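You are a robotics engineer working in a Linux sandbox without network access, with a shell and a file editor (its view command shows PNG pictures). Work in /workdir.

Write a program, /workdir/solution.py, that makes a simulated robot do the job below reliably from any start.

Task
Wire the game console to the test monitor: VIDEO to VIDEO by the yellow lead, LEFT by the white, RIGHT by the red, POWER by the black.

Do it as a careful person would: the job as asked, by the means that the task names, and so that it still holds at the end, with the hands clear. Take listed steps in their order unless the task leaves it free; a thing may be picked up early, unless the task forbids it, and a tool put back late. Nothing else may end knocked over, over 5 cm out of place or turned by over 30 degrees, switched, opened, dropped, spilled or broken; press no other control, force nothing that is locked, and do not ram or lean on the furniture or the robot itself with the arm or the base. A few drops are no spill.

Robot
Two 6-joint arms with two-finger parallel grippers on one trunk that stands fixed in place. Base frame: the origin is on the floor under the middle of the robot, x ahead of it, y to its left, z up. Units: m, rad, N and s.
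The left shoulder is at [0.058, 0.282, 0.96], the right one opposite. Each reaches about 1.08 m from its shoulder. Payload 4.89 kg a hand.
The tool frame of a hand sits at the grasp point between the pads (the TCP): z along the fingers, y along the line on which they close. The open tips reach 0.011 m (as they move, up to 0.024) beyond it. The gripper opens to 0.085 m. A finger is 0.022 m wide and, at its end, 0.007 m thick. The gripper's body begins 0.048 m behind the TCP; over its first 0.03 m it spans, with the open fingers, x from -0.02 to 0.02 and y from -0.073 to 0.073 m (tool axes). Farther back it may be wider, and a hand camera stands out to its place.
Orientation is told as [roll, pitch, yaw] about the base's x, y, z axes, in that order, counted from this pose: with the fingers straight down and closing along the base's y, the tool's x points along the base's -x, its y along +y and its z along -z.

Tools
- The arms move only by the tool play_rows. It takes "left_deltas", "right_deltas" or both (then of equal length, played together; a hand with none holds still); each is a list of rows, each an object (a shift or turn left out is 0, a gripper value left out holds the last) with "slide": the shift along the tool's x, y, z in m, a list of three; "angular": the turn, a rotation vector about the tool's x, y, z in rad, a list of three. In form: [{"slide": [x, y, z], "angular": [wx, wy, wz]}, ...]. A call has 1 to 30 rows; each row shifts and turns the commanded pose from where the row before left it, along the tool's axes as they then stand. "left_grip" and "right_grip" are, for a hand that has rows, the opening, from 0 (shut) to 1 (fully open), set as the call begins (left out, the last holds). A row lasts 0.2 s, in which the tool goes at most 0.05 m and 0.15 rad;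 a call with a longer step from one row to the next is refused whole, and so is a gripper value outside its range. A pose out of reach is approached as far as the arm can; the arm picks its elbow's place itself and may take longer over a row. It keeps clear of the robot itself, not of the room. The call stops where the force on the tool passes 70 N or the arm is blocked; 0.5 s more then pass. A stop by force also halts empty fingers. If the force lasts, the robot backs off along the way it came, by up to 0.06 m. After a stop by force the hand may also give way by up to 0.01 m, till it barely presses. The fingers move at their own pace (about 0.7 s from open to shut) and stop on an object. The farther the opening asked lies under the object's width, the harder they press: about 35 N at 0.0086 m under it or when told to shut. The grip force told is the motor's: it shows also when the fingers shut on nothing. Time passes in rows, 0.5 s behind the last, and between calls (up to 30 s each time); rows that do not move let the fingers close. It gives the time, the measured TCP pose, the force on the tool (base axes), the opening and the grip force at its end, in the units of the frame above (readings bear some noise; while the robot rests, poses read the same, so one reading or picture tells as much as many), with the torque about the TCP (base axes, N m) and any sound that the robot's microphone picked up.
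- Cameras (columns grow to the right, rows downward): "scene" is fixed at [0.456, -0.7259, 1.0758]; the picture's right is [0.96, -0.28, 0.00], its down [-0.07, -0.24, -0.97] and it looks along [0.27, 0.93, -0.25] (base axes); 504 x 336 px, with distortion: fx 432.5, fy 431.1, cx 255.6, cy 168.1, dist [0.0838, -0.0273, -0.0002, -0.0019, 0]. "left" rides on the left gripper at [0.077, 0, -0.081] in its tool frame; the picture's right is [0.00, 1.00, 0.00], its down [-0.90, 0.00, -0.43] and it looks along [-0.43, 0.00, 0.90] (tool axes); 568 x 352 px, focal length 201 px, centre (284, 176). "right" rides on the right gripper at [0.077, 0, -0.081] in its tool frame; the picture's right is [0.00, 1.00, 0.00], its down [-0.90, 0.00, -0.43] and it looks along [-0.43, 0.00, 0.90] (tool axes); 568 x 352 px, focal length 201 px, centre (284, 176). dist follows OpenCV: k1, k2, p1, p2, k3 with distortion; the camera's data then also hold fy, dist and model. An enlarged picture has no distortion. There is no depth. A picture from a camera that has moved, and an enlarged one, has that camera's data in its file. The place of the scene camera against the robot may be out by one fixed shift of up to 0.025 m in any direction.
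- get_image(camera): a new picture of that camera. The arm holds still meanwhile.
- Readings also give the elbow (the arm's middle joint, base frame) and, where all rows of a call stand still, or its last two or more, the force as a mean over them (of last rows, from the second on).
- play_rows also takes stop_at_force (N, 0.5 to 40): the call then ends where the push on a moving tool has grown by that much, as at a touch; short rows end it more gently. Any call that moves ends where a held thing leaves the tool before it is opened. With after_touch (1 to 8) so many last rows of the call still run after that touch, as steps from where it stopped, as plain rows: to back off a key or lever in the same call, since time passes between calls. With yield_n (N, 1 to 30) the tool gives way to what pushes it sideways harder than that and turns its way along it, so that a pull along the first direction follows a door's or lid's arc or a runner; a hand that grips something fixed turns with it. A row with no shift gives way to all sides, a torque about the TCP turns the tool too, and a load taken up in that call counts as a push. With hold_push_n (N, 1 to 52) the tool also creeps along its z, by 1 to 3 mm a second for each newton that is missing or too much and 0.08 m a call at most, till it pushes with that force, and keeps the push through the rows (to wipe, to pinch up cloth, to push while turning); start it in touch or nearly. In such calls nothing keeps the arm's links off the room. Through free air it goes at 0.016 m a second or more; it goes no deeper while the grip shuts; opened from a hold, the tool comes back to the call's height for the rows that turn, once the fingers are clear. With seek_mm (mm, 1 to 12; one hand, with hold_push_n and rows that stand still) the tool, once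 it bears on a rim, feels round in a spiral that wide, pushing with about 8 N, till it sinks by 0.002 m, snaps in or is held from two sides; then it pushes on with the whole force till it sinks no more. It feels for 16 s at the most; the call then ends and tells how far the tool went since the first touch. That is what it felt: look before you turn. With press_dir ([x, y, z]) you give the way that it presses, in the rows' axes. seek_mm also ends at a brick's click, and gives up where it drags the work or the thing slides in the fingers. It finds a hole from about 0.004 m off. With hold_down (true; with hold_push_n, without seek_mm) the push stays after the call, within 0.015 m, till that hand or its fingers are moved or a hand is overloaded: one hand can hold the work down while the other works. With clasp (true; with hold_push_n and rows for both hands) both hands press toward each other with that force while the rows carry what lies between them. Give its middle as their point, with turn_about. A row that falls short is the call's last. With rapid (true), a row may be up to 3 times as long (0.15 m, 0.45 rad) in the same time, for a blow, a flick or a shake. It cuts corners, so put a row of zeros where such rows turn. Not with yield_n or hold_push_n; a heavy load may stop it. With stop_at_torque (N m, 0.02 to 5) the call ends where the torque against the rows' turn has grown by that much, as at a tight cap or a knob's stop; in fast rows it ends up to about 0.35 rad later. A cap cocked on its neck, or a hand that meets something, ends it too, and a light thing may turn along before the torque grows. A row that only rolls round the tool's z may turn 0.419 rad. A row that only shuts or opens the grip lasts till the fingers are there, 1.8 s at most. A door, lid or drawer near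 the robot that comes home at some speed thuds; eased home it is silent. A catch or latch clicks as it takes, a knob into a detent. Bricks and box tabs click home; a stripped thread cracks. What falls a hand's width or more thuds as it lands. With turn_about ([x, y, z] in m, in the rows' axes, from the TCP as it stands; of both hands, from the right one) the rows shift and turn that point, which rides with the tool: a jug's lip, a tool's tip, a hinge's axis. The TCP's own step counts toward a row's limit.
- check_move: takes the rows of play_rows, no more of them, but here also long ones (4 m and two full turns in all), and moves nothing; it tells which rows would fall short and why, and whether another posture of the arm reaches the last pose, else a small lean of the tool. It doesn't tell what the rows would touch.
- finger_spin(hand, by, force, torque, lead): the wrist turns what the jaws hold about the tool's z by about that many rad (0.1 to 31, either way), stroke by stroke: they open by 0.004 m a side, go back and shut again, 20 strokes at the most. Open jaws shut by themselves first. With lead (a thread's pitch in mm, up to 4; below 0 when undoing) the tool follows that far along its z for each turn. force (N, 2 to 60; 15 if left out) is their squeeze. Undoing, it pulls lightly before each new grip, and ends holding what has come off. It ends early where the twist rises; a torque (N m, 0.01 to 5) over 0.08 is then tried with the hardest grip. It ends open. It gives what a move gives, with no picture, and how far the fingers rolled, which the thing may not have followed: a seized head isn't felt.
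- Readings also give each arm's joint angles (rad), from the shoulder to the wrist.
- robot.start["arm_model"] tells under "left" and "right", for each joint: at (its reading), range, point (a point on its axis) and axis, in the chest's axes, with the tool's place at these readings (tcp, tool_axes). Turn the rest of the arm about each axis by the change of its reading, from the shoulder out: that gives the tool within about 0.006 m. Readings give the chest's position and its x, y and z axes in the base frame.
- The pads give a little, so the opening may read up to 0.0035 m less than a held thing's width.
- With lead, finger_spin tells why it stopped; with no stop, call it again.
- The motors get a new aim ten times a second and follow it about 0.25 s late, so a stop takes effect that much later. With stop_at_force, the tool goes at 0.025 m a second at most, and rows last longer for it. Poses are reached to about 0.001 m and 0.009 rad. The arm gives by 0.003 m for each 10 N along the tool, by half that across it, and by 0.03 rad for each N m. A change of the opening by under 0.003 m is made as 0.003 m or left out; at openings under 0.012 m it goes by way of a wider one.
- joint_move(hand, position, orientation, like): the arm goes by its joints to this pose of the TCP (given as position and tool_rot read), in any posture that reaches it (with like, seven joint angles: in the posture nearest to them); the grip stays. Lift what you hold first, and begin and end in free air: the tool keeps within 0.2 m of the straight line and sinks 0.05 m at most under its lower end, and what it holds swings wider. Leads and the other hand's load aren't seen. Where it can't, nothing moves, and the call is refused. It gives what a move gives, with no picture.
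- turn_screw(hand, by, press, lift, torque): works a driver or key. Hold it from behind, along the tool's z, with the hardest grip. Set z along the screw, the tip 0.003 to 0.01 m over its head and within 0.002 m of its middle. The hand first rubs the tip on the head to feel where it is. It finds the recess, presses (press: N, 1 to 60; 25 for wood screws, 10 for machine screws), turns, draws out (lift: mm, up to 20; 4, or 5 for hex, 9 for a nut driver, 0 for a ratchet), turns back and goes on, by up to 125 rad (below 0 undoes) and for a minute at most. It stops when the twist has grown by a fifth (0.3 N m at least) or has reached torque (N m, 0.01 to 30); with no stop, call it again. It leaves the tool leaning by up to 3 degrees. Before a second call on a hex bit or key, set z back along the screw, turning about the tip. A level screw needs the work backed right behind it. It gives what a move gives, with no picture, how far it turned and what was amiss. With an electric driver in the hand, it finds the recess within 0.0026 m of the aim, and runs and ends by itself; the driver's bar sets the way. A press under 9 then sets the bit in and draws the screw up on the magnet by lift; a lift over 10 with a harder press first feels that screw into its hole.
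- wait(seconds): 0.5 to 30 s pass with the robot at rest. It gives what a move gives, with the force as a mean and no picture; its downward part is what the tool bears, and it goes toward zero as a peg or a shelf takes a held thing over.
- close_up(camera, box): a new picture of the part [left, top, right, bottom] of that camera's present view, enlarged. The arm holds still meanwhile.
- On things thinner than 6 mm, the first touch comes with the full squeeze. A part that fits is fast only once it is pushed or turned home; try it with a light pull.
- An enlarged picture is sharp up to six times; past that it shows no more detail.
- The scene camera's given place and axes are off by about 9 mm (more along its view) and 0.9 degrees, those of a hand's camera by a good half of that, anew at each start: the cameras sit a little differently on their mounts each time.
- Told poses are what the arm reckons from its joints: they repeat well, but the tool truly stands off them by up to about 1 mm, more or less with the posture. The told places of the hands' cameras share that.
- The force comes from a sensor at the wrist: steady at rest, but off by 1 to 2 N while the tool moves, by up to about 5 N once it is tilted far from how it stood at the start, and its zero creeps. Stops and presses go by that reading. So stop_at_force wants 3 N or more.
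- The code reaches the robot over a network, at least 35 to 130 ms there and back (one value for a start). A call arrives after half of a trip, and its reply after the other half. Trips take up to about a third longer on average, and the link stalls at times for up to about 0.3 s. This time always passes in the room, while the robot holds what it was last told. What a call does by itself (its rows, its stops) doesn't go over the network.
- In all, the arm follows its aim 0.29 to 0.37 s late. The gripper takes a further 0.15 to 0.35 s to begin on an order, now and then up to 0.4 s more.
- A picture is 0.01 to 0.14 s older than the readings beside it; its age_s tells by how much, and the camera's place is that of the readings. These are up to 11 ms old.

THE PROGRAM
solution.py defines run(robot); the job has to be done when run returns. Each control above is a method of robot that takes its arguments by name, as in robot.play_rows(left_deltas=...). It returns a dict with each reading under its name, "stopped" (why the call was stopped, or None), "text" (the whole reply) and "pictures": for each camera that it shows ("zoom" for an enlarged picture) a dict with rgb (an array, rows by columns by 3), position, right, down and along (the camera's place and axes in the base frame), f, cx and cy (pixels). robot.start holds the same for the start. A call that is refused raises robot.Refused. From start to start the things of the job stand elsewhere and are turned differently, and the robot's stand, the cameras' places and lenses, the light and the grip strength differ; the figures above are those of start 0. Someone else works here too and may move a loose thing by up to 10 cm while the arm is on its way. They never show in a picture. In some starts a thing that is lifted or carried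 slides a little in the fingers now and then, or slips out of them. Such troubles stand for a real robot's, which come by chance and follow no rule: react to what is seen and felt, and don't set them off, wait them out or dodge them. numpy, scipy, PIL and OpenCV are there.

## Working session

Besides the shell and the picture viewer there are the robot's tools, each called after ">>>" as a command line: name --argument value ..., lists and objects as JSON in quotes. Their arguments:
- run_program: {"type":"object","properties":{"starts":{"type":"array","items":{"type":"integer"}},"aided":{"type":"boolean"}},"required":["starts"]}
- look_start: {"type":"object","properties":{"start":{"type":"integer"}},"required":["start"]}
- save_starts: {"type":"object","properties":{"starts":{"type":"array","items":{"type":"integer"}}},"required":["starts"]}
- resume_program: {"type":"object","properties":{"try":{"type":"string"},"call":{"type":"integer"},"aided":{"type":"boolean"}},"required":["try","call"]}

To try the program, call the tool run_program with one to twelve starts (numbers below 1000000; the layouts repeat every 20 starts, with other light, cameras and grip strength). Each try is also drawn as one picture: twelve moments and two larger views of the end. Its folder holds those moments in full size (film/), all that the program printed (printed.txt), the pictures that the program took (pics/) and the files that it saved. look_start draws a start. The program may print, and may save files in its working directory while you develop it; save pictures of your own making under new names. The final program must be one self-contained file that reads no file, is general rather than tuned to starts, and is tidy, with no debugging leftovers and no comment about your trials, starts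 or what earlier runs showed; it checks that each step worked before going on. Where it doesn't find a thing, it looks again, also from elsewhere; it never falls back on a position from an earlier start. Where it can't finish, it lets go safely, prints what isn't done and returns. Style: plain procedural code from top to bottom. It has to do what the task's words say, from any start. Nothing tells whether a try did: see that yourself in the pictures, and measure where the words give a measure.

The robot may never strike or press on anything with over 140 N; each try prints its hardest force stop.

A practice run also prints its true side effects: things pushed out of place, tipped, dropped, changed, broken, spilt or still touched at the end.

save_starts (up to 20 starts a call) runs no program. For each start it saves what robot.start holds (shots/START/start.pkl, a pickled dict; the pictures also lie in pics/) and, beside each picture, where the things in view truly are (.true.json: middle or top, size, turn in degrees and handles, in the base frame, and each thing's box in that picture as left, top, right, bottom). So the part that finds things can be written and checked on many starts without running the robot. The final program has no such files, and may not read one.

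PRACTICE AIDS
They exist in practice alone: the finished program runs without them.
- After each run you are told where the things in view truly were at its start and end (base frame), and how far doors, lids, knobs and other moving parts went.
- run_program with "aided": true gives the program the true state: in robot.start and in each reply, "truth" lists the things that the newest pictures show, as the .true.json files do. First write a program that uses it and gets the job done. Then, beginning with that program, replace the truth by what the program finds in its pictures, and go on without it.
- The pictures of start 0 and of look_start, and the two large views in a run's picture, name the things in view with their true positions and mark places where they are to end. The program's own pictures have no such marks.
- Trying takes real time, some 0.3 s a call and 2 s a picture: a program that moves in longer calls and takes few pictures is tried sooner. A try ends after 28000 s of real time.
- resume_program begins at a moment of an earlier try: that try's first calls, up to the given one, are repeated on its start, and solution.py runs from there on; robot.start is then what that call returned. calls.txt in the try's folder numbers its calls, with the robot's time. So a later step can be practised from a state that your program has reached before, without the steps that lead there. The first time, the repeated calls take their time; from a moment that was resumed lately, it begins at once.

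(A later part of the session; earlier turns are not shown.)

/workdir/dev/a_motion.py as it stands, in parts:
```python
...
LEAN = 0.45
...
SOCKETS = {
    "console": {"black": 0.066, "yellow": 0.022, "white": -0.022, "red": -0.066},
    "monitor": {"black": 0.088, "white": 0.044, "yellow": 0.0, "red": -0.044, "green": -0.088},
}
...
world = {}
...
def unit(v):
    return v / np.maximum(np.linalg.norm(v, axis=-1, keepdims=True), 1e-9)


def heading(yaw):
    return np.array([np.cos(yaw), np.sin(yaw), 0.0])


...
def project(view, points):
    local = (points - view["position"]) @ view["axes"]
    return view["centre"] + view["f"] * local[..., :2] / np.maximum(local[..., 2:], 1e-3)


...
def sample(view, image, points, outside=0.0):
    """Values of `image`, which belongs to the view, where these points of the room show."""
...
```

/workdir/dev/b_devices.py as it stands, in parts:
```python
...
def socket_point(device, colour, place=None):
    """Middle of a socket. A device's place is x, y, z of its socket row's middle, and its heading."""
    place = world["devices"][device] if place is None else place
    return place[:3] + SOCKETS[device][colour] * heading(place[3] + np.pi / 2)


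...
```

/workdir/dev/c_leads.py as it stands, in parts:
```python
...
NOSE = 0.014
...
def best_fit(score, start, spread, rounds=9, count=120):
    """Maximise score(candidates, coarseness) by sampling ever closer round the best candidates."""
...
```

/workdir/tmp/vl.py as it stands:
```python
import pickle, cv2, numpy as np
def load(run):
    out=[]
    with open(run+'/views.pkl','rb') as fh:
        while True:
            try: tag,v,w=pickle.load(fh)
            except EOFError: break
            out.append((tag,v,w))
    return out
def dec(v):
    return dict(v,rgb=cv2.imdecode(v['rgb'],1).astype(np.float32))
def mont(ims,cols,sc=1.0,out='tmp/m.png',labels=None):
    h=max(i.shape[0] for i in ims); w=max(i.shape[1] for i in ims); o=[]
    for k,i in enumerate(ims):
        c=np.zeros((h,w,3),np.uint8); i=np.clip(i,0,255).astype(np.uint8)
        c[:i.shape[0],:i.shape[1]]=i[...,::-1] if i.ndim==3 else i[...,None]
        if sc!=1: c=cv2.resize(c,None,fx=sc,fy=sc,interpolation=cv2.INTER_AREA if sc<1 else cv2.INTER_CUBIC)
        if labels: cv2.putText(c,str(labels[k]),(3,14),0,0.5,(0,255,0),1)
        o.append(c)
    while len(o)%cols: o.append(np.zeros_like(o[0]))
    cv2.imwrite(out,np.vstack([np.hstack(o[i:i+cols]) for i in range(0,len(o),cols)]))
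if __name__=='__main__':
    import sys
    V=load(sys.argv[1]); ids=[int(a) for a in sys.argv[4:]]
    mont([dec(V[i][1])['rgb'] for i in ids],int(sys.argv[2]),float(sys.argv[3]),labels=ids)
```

View /workdir/tmp/m.png

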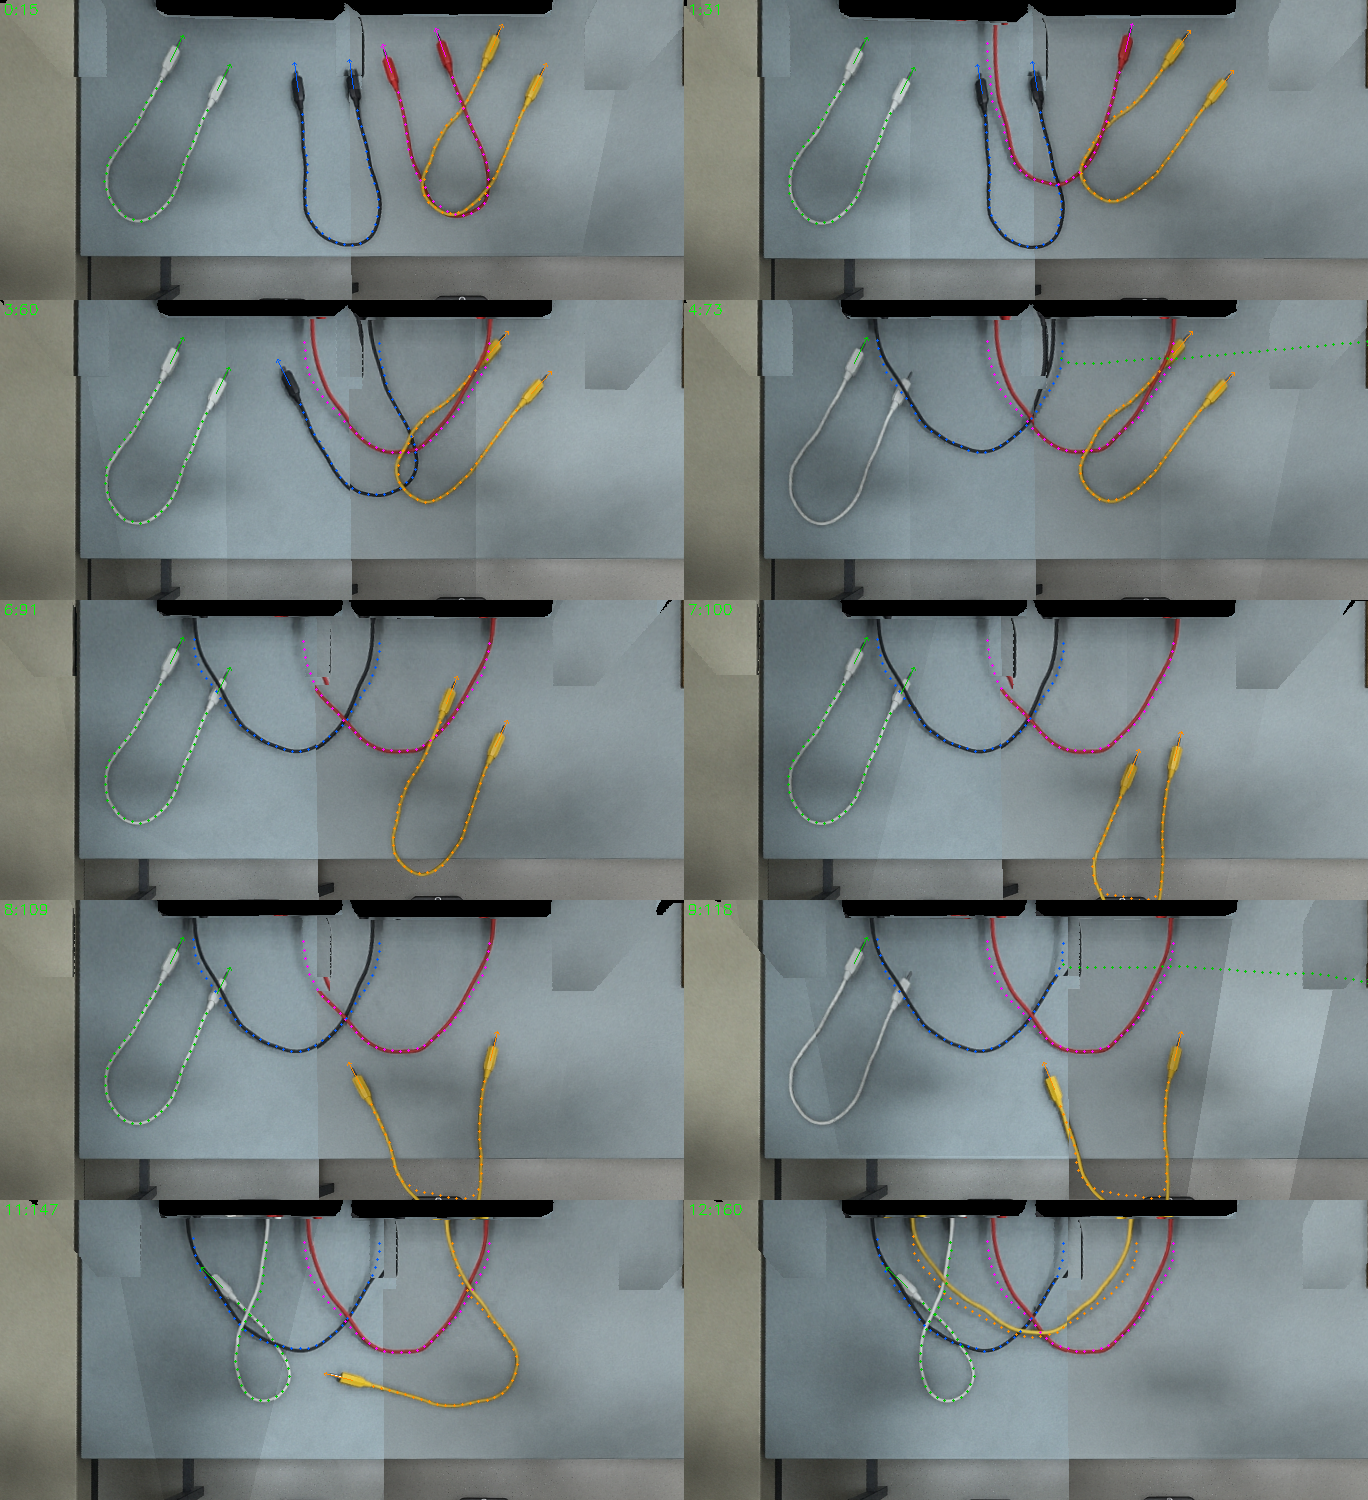

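```bash
cd /workdir && sed -n 1,62p runs/008_start6/printed.txt | cut -c1-150 | grep -v survey; cat > tmp/fv.py <<'E'
import sys; sys.path.insert(0,'tmp')
from sv import *
V=load(sys.argv[1]); ids=[int(a) for a in sys.argv[4:]]
if not ids:
    print([(i,t.split('/')[0],round(v['f']/201,1)) for i,(t,v,w) in enumerate(V) if not t.startswith(('survey_v','calib','find'))]); sys.exit()
ims=[]
for i in ids:
    t,v,w=V[i]; v=dec(v); world.clear(); world.update(w); im=np.ascontiguousarray(v['rgb'].astype(np.uint8))
    P=lambda p:tuple(int(round(a)) for a in project(v,np.array(p)))
    for d in SOCKETS:
        for c in SOCKETS[d]: cv2.drawMarker(im,P(socket_point(d,c)),(0,255,255),cv2.MARKER_CROSS,25,1)
    tip,ax=v['tool']
    for s in (-1,1):
        cv2.line(im,P(tip+ax@[0.011,s*0.006,0]),P(tip+ax@[0.011,s*0.006,-0.03]),(0,255,0),1)
    cv2.line(im,P(tip+ax@[0.011,-0.006,0]),P(tip+ax@[0.011,0.006,0]),(0,255,0),1)
    ims.append(im)
mont(ims,int(sys.argv[2]),float(sys.argv[3]),labels=ids)
E
python3 tmp/fv.py runs/008_start6 1 1
```

```text
   direct left [0.6215 0.0376 0.7461 0.3095 0.0149] [0.5276 0.029  0.7463 0.5    0.    ]
   close look [0.6217 0.0379 0.7464 0.3077 0.0115] 0.96
   rings [('yellow', 'console'), ('white', 'console'), ('red', 'console'), ('black', 'monitor')] [0.0007 0.0007 0.    ]
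   front error [-0.0004 -0.     -0.0001]
   touch short 0.0149 [ 0.3  0.3 -1.3] 
   front error [ 0.0004 -0.0004  0.0001]
   touch short 0.0025 [ 3.  -1.1 -1.9] 
   push short 0.0026 [-3.2 -3.9 -2.6] 
   push short 0.0016 [-8.2 -3.1 -1.9] 
   push short 0.0005 [-13.8  -1.9  -2.4] 
   push short 0.0 [-18.4  -0.2  -0.5] 
   push short -0.0013 [-21.4  -0.6  -0.6] 
   front error [ 0.0004  0.0007 -0.0002]
   touch short 0.0091 [ 0.5  0.8 -1.5] 
   push short 0.0071 [-3.2 -0.1  0.4] 
   push short 0.0064 [-5.6  0.1  2.7] 
   push short 0.0032 [-3.4  0.3  2. ] 
   push short 0.0021 [-7.8  0.6  2.8] 
   push short -0.0007 [-8.5 -0.3  0. ] 
   front error [-0.0002  0.0002  0.0003]
   touch short 0.0005 [ 2.8 -0.6 -2.1] 
   push short 0.0006 [-4.4 -1.5 -2.5] 
   push short 0.0004 [-10.8  -0.7  -2. ] 
   push short -0.0007 [-16.7  -1.7  -0.9] 
   push short -0.0039 [-11.   -3.1  -0.9] 
   push short -0.0055 [-15.3  -0.6  -0.2]  heard: snap
   direct left [0.6024 0.082  0.745  0.1508 0.0008] [ 0.4851  0.1636  0.7463 -0.5     0.    ]
   close look [0.6026 0.0828 0.7453 0.1466 0.0053] 0.9
   rings [('black', 'monitor'), ('white', 'monitor'), ('yellow', 'monitor')] [0.0008 0.0007 0.    ]
   front error [ 0.0007 -0.0002 -0.0005]
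   touch short 0.0076 [ 0.8  1.4 -1.4] 
   push short 0.0076 [-5.5  5.5 -0.1] 
   push short 0.0063 [-11.4   4.5   0.3] 
   push short 0.0055 [-14.5   5.7   1.9] 
   push short 0.0012 [-9.   3.7  2.1]  heard: snap
   direct right [ 0.6527 -0.0247  0.7469 -0.3369 -0.0027] [ 0.5152  0.0764  0.7463 -0.5     0.    ]
   close look [ 0.6525 -0.0244  0.7466 -0.3382 -0.0176] 1.0
   rings [('white', 'monitor'), ('red', 'monitor'), ('green', 'monitor')] [-0.0011  0.0007  0.    ]
   front error [ 0.     -0.0002  0.0002]
   touch short 0.0127 [-1.   0.8 -0.6] 
   push short 0.012 [-4.7  2.3  0. ] 
   push short 0.0096 [-4.8  4.4  0.4] 
   push short 0.0061 [-5.2  3.8 -0.1] 
   push short 0.005 [-7.9  4.   0.4] 
   push short 0.0042 [-11.5   3.1   1.3] 
   front error [ 0.0001 -0.0003  0.0002]
   touch short 0.0134 [-0.3  0.2 -0.7] 
   front error [-0.0003  0.0004 -0.0003]
   touch short 0.0133 [-0.4  0.3 -0.2] 
   front error [-0.0001  0.0003 -0.0007]
   touch short 0.0049 [ 0.9  1.1 -0.3] 
   push short 0.0049 [-6.4  0.8  0.6] 
   push short 0.004 [-12.5   1.7   2. ] 
   push short 0.0001 [-8.3  1.   0.4]  heard: snap
   direct left [0.6085 0.1571 0.7451 0.4616 0.0012] [0.4854 0.1611 0.7463 0.5    0.    ]
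   close look [0.6088 0.1574 0.7453 0.4649 0.0025] 0.87
   rings [('black', 'console'), ('white', 'console')] [-0.0007  0.0004  0.    ]
   front error [-0.0002 -0.0002  0.0002]
[(14, 'seat_console', 2.0), (23, 'take_plug', 3.5), (24, 'plug_in', 3.0), (25, 'plug_in', 5.0), (26, 'plug_in', 5.0), (27, 'plug_in', 5.0), (28, 'plug_in', 5.0), (29, 'plug_in', 5.0), (30, 'plug_in', 5.0), (39, 'take_plug', 3.5), (40, 'plug_in', 3.0), (41, 'plug_in', 5.0), (42, 'plug_in', 5.0), (43, 'plug_in', 5.0), (52, 'take_plug', 3.5), (53, 'plug_in', 3.0), (54, 'plug_in', 5.0), (55, 'plug_in', 5.0), (56, 'plug_in', 5.0), (57, 'plug_in', 5.0), (58, 'plug_in', 5.0), (59, 'plug_in', 5.0), (68, 'take_plug', 3.5), (69, 'plug_in', 3.0), (70, 'plug_in', 5.0), (71, 'plug_in', 5.0), (72, 'plug_in', 5.0), (81, 'take_plug', 3.5), (90, 'pull_free', 3.0), (99, 'pull_free', 3.0), (108, 'take_plug', 3.5), (117, 'take_plug', 3.5), (126, 'take_plug', 3.5), (127, 'plug_in', 3.0), (128, 'plug_in', 5.0), (129, 'plug_in', 5.0), (130, 'plug_in', 5.0), (139, 'take_plug', 3.5), (140, 'plug_in', 3.0), (141, 'plug_in', 5.0), (142, 'plug_in', 5.0), (143, 'plug_in', 5.0), (144, 'plug_in', 5.0), (145, 'plug_in', 5.0), (146, 'plug_in', 5.0), (155, 'take_plug', 3.5), (156, 'plug_in', 3.0), (157, 'plug_in', 5.0), (158, 'plug_in', 5.0), (159, 'plug_in', 5.0), (168, 'pull_free', 3.0), (177, 'take_plug', 3.5), (178, 'plug_in', 3.0), (179, 'plug_in', 5.0), (180, 'plug_in', 5.0), (181, 'plug_in', 5.0), (182, 'plug_in', 5.0), (183, 'plug_in', 5.0), (184, 'plug_in', 5.0), (185, 'plug_in', 5.0), (186, 'plug_in', 5.0), (187, 'plug_in', 5.0), (188, 'plug_in', 5.0), (189, 'plug_in', 5.0)]
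```

```bash
cd /workdir && python3 tmp/fv.py runs/008_start6 4 0.7 24 25 26 27 40 41 42 43 53 54 55 56 128 129 130 143
```

```text
(no output)
```

View /workdir/tmp/m.png

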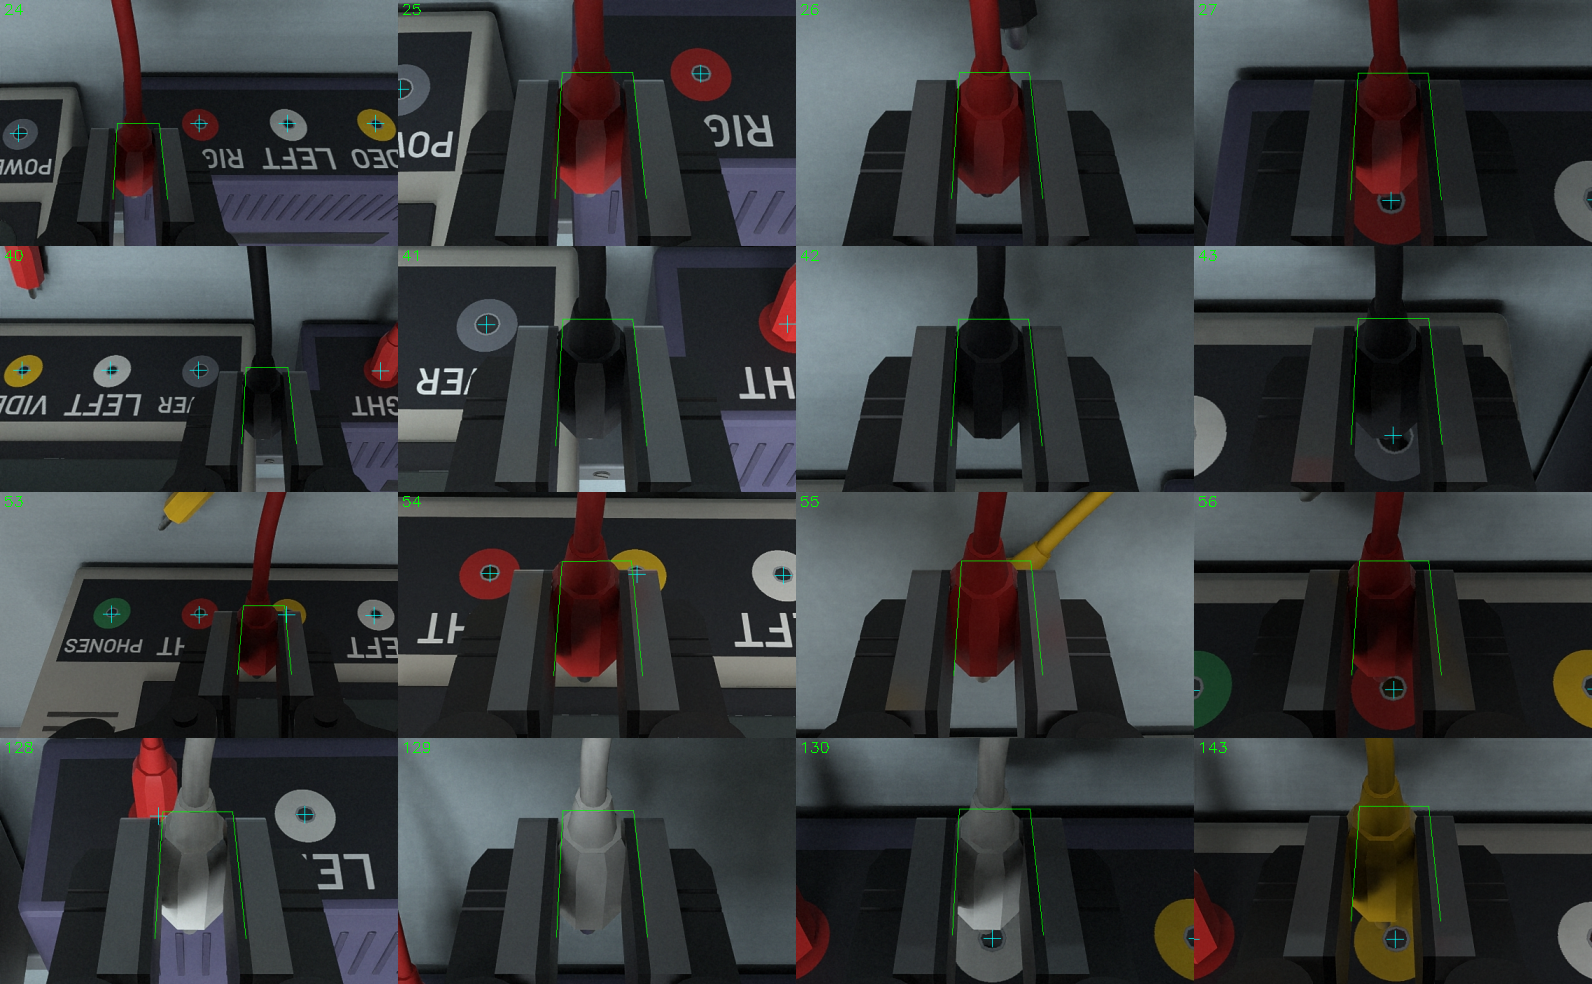

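```bash
cd /workdir && grep seat_console runs/008_start6/calls.log runs/008_start3/calls.log | cut -c1-330; cat > tmp/tr.py <<'E'
import pickle,sys
def truths(run):
    out=[]
    with open(run+'/truth.pkl','rb') as fh:
        while True:
            try: out.append(pickle.load(fh))
            except EOFError: break
    return out
if __name__=='__main__':
    last=None
    for n,T in truths(sys.argv[1]):
        x=[(t['centre'],t['yaw'],t.get('tilt')) for t in T if t['name']==sys.argv[2]]
        if x and x!=last: print(n,x); last=x
E
python3 tmp/tr.py runs/008_start6 "game console"; python3 tmp/tr.py runs/008_start6 "test monitor";  python3 tmp/tr.py runs/008_start6 "red plug" | head -30
```

```text
runs/008_start6/calls.log:22 t=20.8 v=14 play_rows move_both<reach_in<seat_console {'left_deltas': 7, 'left_grip': 0.894, 'right_deltas': 7} | left [0.6485, 0.2119, 0.8285] [0.0, -0.452, -0.03] F[0.1, 0.6, -1.1] o0.0766 | right [0.4959, -0.1897, 0.9608] [0.002, 0.0, -0.002] F[-0.1, 0.2, 0.0] o0.0851 
runs/008_start6/calls.log:23 t=21.9 v=14 play_rows seat_console {'left_deltas': 2} | left [0.6737, 0.2099, 0.7738] [0.002, -0.445, -0.029] F[0.2, 0.0, -0.6] o0.0766 
runs/008_start6/calls.log:24 t=23.9 v=14 play_rows slide<seat_console {'stop_at_force': 12, 'left_deltas': 15} | left [0.6877, 0.2098, 0.7733] [0.0, -0.447, -0.03] F[0.2, 0.6, -1.2] o0.0766 stopped in row 7 (left hand): the force on the tool changed by as much as was asked; the c
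runs/008_start6/calls.log:25 t=25.4 v=14 play_rows seat_console {'left_deltas': 4} | left [0.6113, 0.21, 0.8142] [0.0, -0.447, -0.038] F[0.9, 0.4, -1.0] o0.0766 
runs/008_start6/calls.log:26 t=None v=14 close_up look_at<seat_console {}
runs/008_start3/calls.log:22 t=23.1 v=14 play_rows move_both<reach_in<seat_console {'left_deltas': 7, 'left_grip': 0.894, 'right_deltas': 7} | left [0.8063, 0.1641, 0.828] [-0.002, -0.45, -0.004] F[1.1, 0.8, 1.5] o0.0765 | right [0.6495, -0.2352, 0.9605] [-0.002, -0.002, 0.0] F[-0.1, 0.5, 0.1] o0.0851 
runs/008_start3/calls.log:23 t=24.3 v=14 play_rows seat_console {'left_deltas': 2} | left [0.832, 0.1655, 0.7748] [0.005, -0.452, -0.007] F[1.0, 0.6, 2.1] o0.0765 
runs/008_start3/calls.log:24 t=26.4 v=14 play_rows slide<seat_console {'stop_at_force': 12, 'left_deltas': 15} | left [0.8446, 0.1655, 0.7746] [0.006, -0.45, -0.003] F[0.5, 0.2, 2.0] o0.0765 stopped in row 7 (left hand): the force on the tool changed by as much as was asked; the c
runs/008_start3/calls.log:25 t=28.0 v=14 play_rows seat_console {'left_deltas': 4} | left [0.7696, 0.1648, 0.8139] [-0.003, -0.447, 0.0] F[0.9, 0.5, 1.8] o0.0765 
runs/008_start3/calls.log:26 t=None v=14 close_up look_at<seat_console {}
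0 [([0.757, 0.21, 0.772], -92.0, 0)]
14 [([0.76, 0.209, 0.772], -92.0, 0)]
29 [([0.763, 0.209, 0.772], -90.0, 0)]
29 [([0.764, 0.209, 0.772], -90.0, 0)]
29 [([0.764, 0.209, 0.772], -89.0, 0)]
29 [([0.765, 0.209, 0.772], -90.0, 0)]
29 [([0.764, 0.21, 0.772], -90.0, 0)]
30 [([0.765, 0.21, 0.772], -90.0, 0)]
30 [([0.764, 0.21, 0.772], -90.0, 0)]
31 [([0.765, 0.21, 0.772], -90.0, 0)]
73 [([0.766, 0.21, 0.772], -90.0, 0)]
169 [([0.765, 0.21, 0.772], -90.0, 0)]
182 [([0.766, 0.21, 0.772], -90.0, 0)]
184 [([0.765, 0.21, 0.772], -90.0, 0)]
185 [([0.766, 0.21, 0.772], -90.0, 0)]
189 [([0.764, 0.209, 0.772], -90.0, 0)]
190 [([0.765, 0.209, 0.772], -90.0, 0)]
0 [([0.765, -0.035, 0.847], -90.0, 0)]
0 [([0.625, 0.041, 0.746], -73.0, 90), ([0.644, -0.024, 0.746], -71.0, 88)]
24 [([0.625, 0.04, 0.746], -73.0, 90), ([0.644, -0.024, 0.746], -71.0, 88)]
24 [([0.627, 0.113, 0.826], -92.0, 90), ([0.645, -0.024, 0.747], -88.0, 88)]
26 [([0.608, 0.146, 0.792], -92.0, 70), ([0.645, -0.023, 0.747], -94.0, 89)]
27 [([0.661, 0.146, 0.774], -92.0, 90), ([0.646, -0.021, 0.746], -95.0, 88)]
27 [([0.664, 0.145, 0.774], -92.0, 90), ([0.646, -0.021, 0.746], -96.0, 88)]
28 [([0.669, 0.145, 0.774], -91.0, 90), ([0.648, -0.021, 0.746], -97.0, 88)]
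28 [([0.665, 0.145, 0.774], -91.0, 90), ([0.648, -0.021, 0.746], -98.0, 88)]
28 [([0.66, 0.144, 0.775], -91.0, 90), ([0.648, -0.021, 0.746], -98.0, 89)]
28 [([0.665, 0.145, 0.775], -92.0, 91), ([0.648, -0.021, 0.746], -98.0, 89)]
29 [([0.681, 0.143, 0.774], -92.0, 89), ([0.649, -0.021, 0.746], -99.0, 89)]
29 [([0.682, 0.143, 0.774], -92.0, 89), ([0.649, -0.021, 0.746], -99.0, 90)]
29 [([0.683, 0.143, 0.774], -92.0, 89), ([0.649, -0.021, 0.746], -99.0, 90)]
29 [([0.684, 0.143, 0.774], -92.0, 89), ([0.649, -0.021, 0.746], -99.0, 90)]
29 [([0.685, 0.143, 0.774], -92.0, 89), ([0.649, -0.021, 0.746], -99.0, 89)]
29 [([0.665, 0.146, 0.776], -92.0, 89), ([0.651, -0.021, 0.746], -102.0, 89)]
29 [([0.66, 0.145, 0.772], -91.0, 89), ([0.651, -0.021, 0.746], -102.0, 89)]
29 [([0.665, 0.146, 0.772], -91.0, 89), ([0.651, -0.021, 0.746], -102.0, 89)]
30 [([0.674, 0.145, 0.773], -91.0, 90), ([0.651, -0.021, 0.746], -102.0, 89)]
30 [([0.676, 0.145, 0.774], -92.0, 90), ([0.651, -0.021, 0.746], -102.0, 90)]
30 [([0.677, 0.145, 0.774], -92.0, 90), ([0.651, -0.021, 0.746], -102.0, 90)]
30 [([0.68, 0.144, 0.774], -92.0, 90), ([0.651, -0.021, 0.746], -102.0, 90)]
30 [([0.681, 0.144, 0.774], -92.0, 90), ([0.651, -0.021, 0.746], -102.0, 89)]
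30 [([0.684, 0.144, 0.773], -92.0, 92), ([0.651, -0.021, 0.746], -102.0, 90)]
30 [([0.664, 0.146, 0.773], -92.0, 92), ([0.653, -0.022, 0.746], -104.0, 89)]
30 [([0.66, 0.146, 0.774], -92.0, 92), ([0.653, -0.022, 0.746], -104.0, 89)]
30 [([0.664, 0.147, 0.774], -92.0, 92), ([0.653, -0.022, 0.746], -104.0, 90)]
31 [([0.683, 0.144, 0.774], -92.0, 91), ([0.653, -0.022, 0.746], -105.0, 90)]
31 [([0.683, 0.145, 0.774], -92.0, 91), ([0.653, -0.022, 0.746], -105.0, 90)]
31 [([0.684, 0.144, 0.774], -92.0, 91), ([0.653, -0.022, 0.746], -105.0, 90)]
```

```bash
cd /workdir && cat > tmp/t4.py <<'E'
import sys; sys.path.insert(0,'tmp')
from vl import *
V=load('runs/008_start6'); W=load('runs/008_start3')
print([(i,t.split('/')[0],round(v['f']/201,1)) for i,(t,v,w) in enumerate(W) if t.startswith(('plug_in','take'))])
ims=[]
for v in [V[i][1] for i in (55,42,129,142,157,180)]:
    im=dec(v)['rgb'][:300,200:360]; im=255*(im/255)**0.6
    ims.append(im)
mont(ims,6,1.9)
E
python3 tmp/t4.py
```

```text
[(23, 'take_plug', 3.5), (24, 'plug_in', 3.0), (25, 'plug_in', 5.0), (26, 'plug_in', 5.0), (27, 'plug_in', 5.0), (36, 'take_plug', 3.5), (37, 'plug_in', 3.0), (38, 'plug_in', 5.0), (39, 'plug_in', 5.0), (40, 'plug_in', 5.0), (41, 'plug_in', 5.0), (50, 'take_plug', 3.5), (51, 'plug_in', 3.0), (52, 'plug_in', 5.0), (53, 'plug_in', 5.0), (54, 'plug_in', 5.0), (63, 'take_plug', 3.5), (64, 'plug_in', 3.0), (65, 'plug_in', 5.0), (66, 'plug_in', 5.0), (67, 'plug_in', 5.0), (76, 'take_plug', 3.5), (85, 'take_plug', 3.5), (86, 'plug_in', 3.0), (87, 'plug_in', 5.0), (88, 'plug_in', 5.0), (89, 'plug_in', 5.0), (98, 'take_plug', 3.5), (99, 'plug_in', 3.0), (100, 'plug_in', 5.0), (101, 'plug_in', 5.0), (102, 'plug_in', 5.0), (111, 'take_plug', 3.5), (120, 'take_plug', 3.5), (121, 'plug_in', 3.0), (122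, 'plug_in', 5.0), (123, 'plug_in', 5.0), (124, 'plug_in', 5.0), (133, 'take_plug', 3.5), (134, 'plug_in', 3.0), (135, 'plug_in', 5.0), (136, 'plug_in', 5.0), (137, 'plug_in', 5.0), (138, 'plug_in', 5.0)]
```

View /workdir/tmp/m.png

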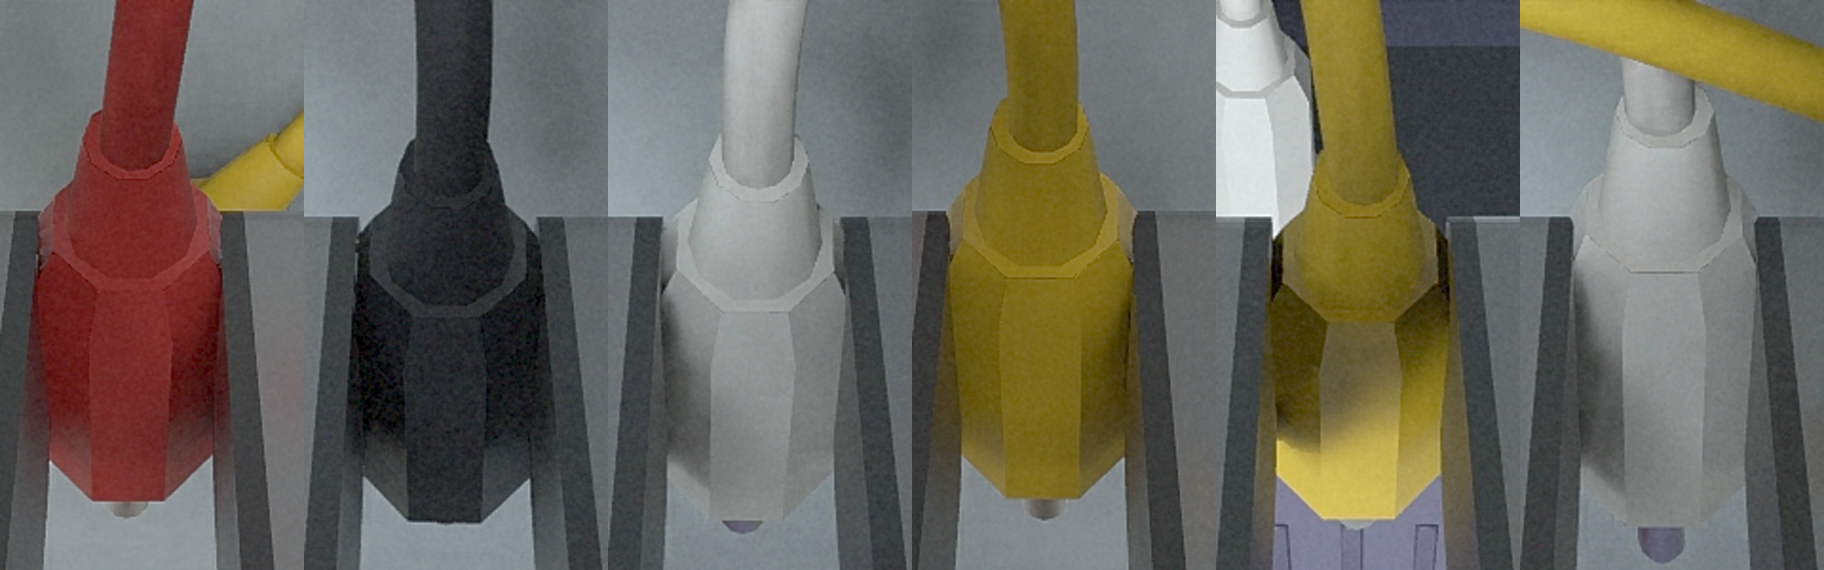

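```bash
cd /workdir && cat > tmp/t5.py <<'E'
import sys; sys.path.insert(0,'tmp')
from sv import *
from tr import truths
G=dict(rear=0.0052,rearx=-0.014,c0=0.0043,c1=0.0027,tail=-0.022)
def held_edges(G):
    def ring(along, apothem, corners):
        a=np.pi/8+np.pi/4*np.arange(*corners)
        p=np.column_stack([np.full(len(a),along), apothem/np.cos(np.pi/8)*np.cos(a), apothem/np.cos(np.pi/8)*np.sin(a)])
        return list(zip(p[:-1],p[1:]))
    E=ring(NOSE,0.006,(0,4))*2+ring(G['rearx'],G['rear'],(0,4))+ring(G['tail'],G['c1']*.96,(0,4))
    for s in (-1,1):
        E+=[((G['rearx']-0.001,s*G['c0'],0),(G['tail'],s*G['c1'],0)), ((-0.006,s*0.0025,0.006),(0.012,s*0.0025,0.006))]
    return np.array(E,float)
def gradients(view,sig):
    im=cv2.GaussianBlur(np.log(view['rgb']+20),(0,0),sig)
    return [sig*cv2.Sobel(im,-1,*d)/8 for d in ((1,0),(0,1))]
def place(view,E,H):
    tip,ax=view['tool']; out=[]
    lean=LEAN-H[:,3]
    fw=np.stack([-np.cos(lean),0*lean,np.sin(lean)],1); up=np.stack([-np.sin(lean),0*lean,-np.cos(lean)],1); sd=np.array([0,1.,0])
    f0=np.array([-np.cos(LEAN),0,np.sin(LEAN)]); u0=np.array([-np.sin(LEAN),0,-np.cos(LEAN)])
    c=H[:,:1]*f0+H[:,1:2]*sd+H[:,2:3]*u0
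    P=c[:,None,None]+E[...,:1]*fw[:,None,None]+E[...,1:2]*sd+E[...,2:]*up[:,None,None]
    return tip+P@ax.T
def score(views,E,H,k):
    tot=0
    for v in views:
        P=place(v,E,H); px=project(v,P); d=unit(px[:,:,1]-px[:,:,0])
        t=np.linspace(0.15,0.85,5)[:,None]
        Q=P[:,:,:1]*(1-t)+P[:,:,1:]*t
        gx,gy=[sample(v,g,Q).mean(2) for g in v['g'][k]]
        r=np.linalg.norm(gx*d[...,1:]-gy*d[...,:1],axis=-1)
        tot=tot+(r/(r+0.05)).mean(1)
    return tot/len(views)
def fit(views,G,prior=np.zeros(4)):
    E=held_edges(G)
    def sc(H,c): return score(views,E,H,0 if c>0.6 else 1)-0.01*((H[:,0]-prior[0])/0.002)**2
    return best_fit(sc,prior,[0.001,0.001,0.002,0.1],12,400)
def prep(v):
    v=dec(v); v['g']=[gradients(v,s) for s in (3,1.3)]; return v
if __name__=='__main__':
    ims=[]
    for run,ids in (('runs/008_start6',(25,41,54,70,128,141,157,179)),('runs/008_start3',(25,38,52,65,87,100,122,135))):
        V=load(run); T=truths(run)
        for i in ids:
            vs=[prep(V[j][1]) for j in (i,i+1)]
            t0=time.time(); H,s=fit(vs,G); H2,s2=fit(vs,G)
            tip,ax=vs[0]['tool']
            tt=[t for n,X in T if n==i for t in X if 'plug' in t['name']]
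            tt=min([t for t in [x for n,X in T if n==i][-1] if 'plug' in t['name']],key=lambda t:np.linalg.norm(t['centre']-tip))
            d=tt['centre']-tip; yaw=np.radians(tt['yaw']+90)
            print(i,vs[0]['hand'][0],tt['name'],(H*[1e3,1e3,1e3,57.3]).round(1),(H2*[1e3,1e3,1e3,57.3]).round(1),round(s,2),'truth',round(1000*d@heading(yaw)-(1 if 'black' in tt['name'] else 3.5),1),round(1000*d@heading(yaw+np.pi/2),1),round(1000*d[2],1),tt['tilt'],round(np.degrees(np.arctan2(np.hypot(*ax[:2,2]),-ax[2,2])-LEAN)),round(time.time()-t0,1))
            v=vs[1]; im=np.ascontiguousarray((255*(v['rgb']/255)**0.6).astype(np.uint8)); im=cv2.resize(im,None,fx=1.5,fy=1.5)
            for a,b in (project(v,place(v,held_edges(G),H[None])[0])+.5)*1.5-.5: cv2.line(im,tuple(a.round().astype(int).tolist()),tuple(b.round().astype(int).tolist()),(0,255,0),1)
            ims.append(im[40:470,320:520])
    mont(ims,8)
E
python3 tmp/t5.py
```

```text
Traceback (most recent call last):
  File "/workdir/tmp/t5.py", line 50, in <module>
    tt=min([t for t in [x for n,X in T if n==i][-1] if 'plug' in t['name']],key=lambda t:np.linalg.norm(t['centre']-tip))
                        ^
NameError: name 'x' is not defined. Did you mean: 'ax'?
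```

View /workdir/tmp/m.png

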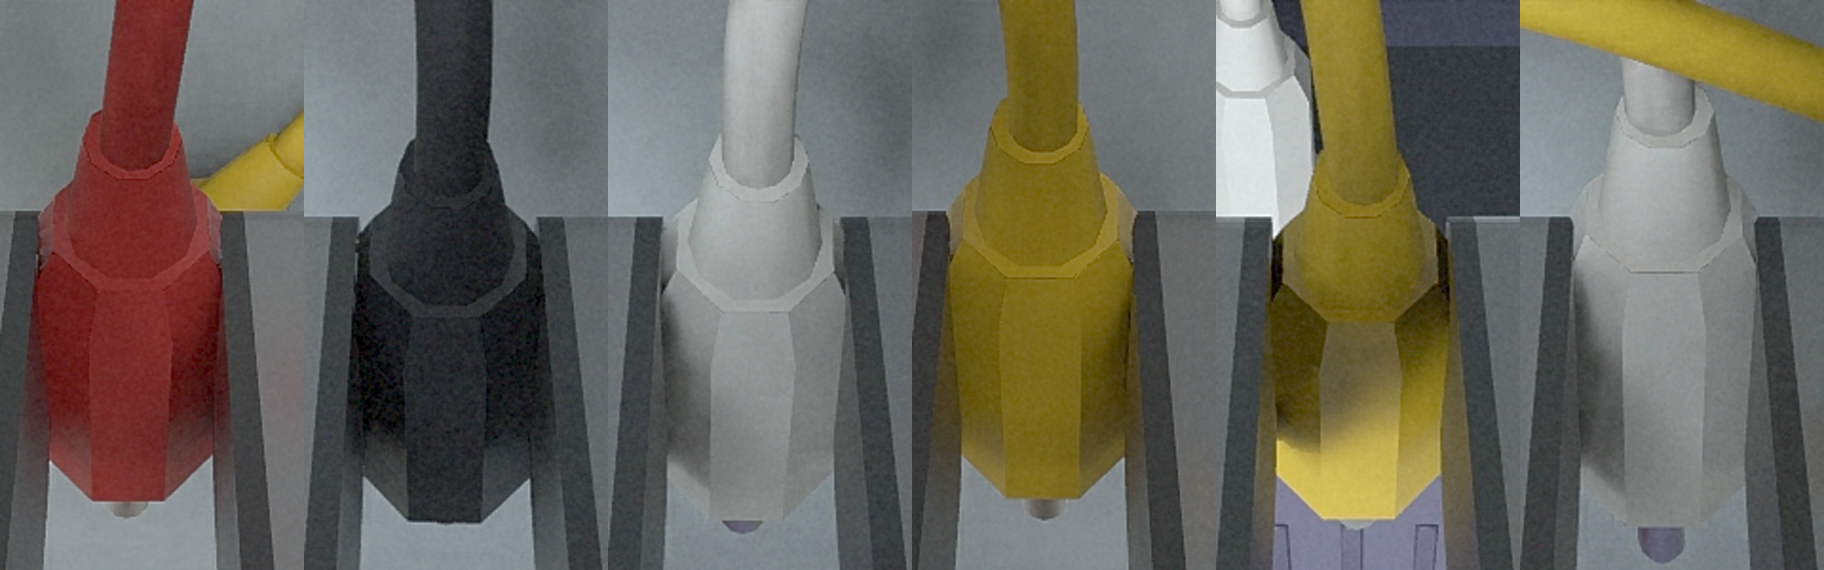

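```bash
cd /workdir && sed -i 's/\[x for n,X in T if n==i\]/[X for n,X in T if n==i]/' tmp/t5.py && python3 tmp/t5.py
```

```text
25 l red plug [ 0.8 -1.1  0.6 -0.1] [ 0.8 -1.1  0.7 -0.1] 0.72 truth 0.4 -0.6 0.2 90 0 0.5
41 l black plug [ 1.1 -1.1  0.   0.7] [ 1.2 -1.1 -0.   0.7] 0.67 truth -0.2 -0.3 0.1 90 0 0.6
54 r red plug [ 0.7 -2.  -0.7 -0.3] [ 0.5 -2.  -0.6 -0.4] 0.7 truth -0.3 -1.0 0.4 89 0 0.6
70 l black plug [ 1.5 -1.3  1.2  0.6] [ 1.3 -1.3  1.3  0.5] 0.61 truth 3.5 0.0 -0.5 90 0 0.5
128 l white plug [-0.3 -1.   0.2  2.2] [-0.3 -1.   0.2  2.2] 0.57 truth -1.5 0.3 -0.4 91 0 0.6
141 r yellow plug [ 0.5 -2.  -1.1  1. ] [ 0.4 -2.  -1.1  1. ] 0.75 truth -1.0 -0.5 0.5 90 0 0.6
157 l yellow plug [ 2.  -0.9 -0.1  0.4] [ 2.  -0.9 -0.1  0.4] 0.65 truth 1.5 0.5 -0.6 90 1 0.6
179 l white plug [ 0.3 -1.2 -0.6  7.7] [ 0.3 -1.2 -0.6  7.7] 0.59 truth -1.7 0.3 0.2 97 0 0.6
25 r red plug [ 0.7 -0.2  0.1 -0.2] [ 0.5 -0.2  0.2 -0.2] 0.69 truth 1.0 0.1 0.3 90 0 0.6
38 l black plug [0.3 0.4 0.2 0.7] [0.2 0.4 0.3 0.6] 0.64 truth 0.7 0.5 -0.3 90 0 0.5
52 l red plug [ 0.9 -0.1  0.5 -0.5] [ 0.9 -0.1  0.5 -0.5] 0.7 truth 0.7 0.1 0.2 90 0 0.6
65 l black plug [1.1 0.1 0.1 0.8] [1.  0.1 0.1 0.7] 0.55 truth 0.4 -0.8 0.0 90 0 0.6
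87 l white plug [0.5 0.1 0.4 1.2] [0.5 0.1 0.4 1.2] 0.64 truth 0.5 -0.1 0.2 90 0 0.6
100 r white plug [-0.1  0.3  0.3  1.3] [0.1 0.3 0.1 1.5] 0.62 truth 1.1 0.4 0.0 90 0 0.5
122 l yellow plug [ 0.5  0.3 -0.  -0.2] [ 0.5  0.3 -0.  -0.2] 0.61 truth -0.1 -0.5 0.3 90 0 0.6
135 r yellow plug [ 0.1 -0.2 -1.6  2.7] [ 0.1 -0.2 -1.5  2.7] 0.59 truth -2.7 -0.3 0.8 91 0 0.6
```

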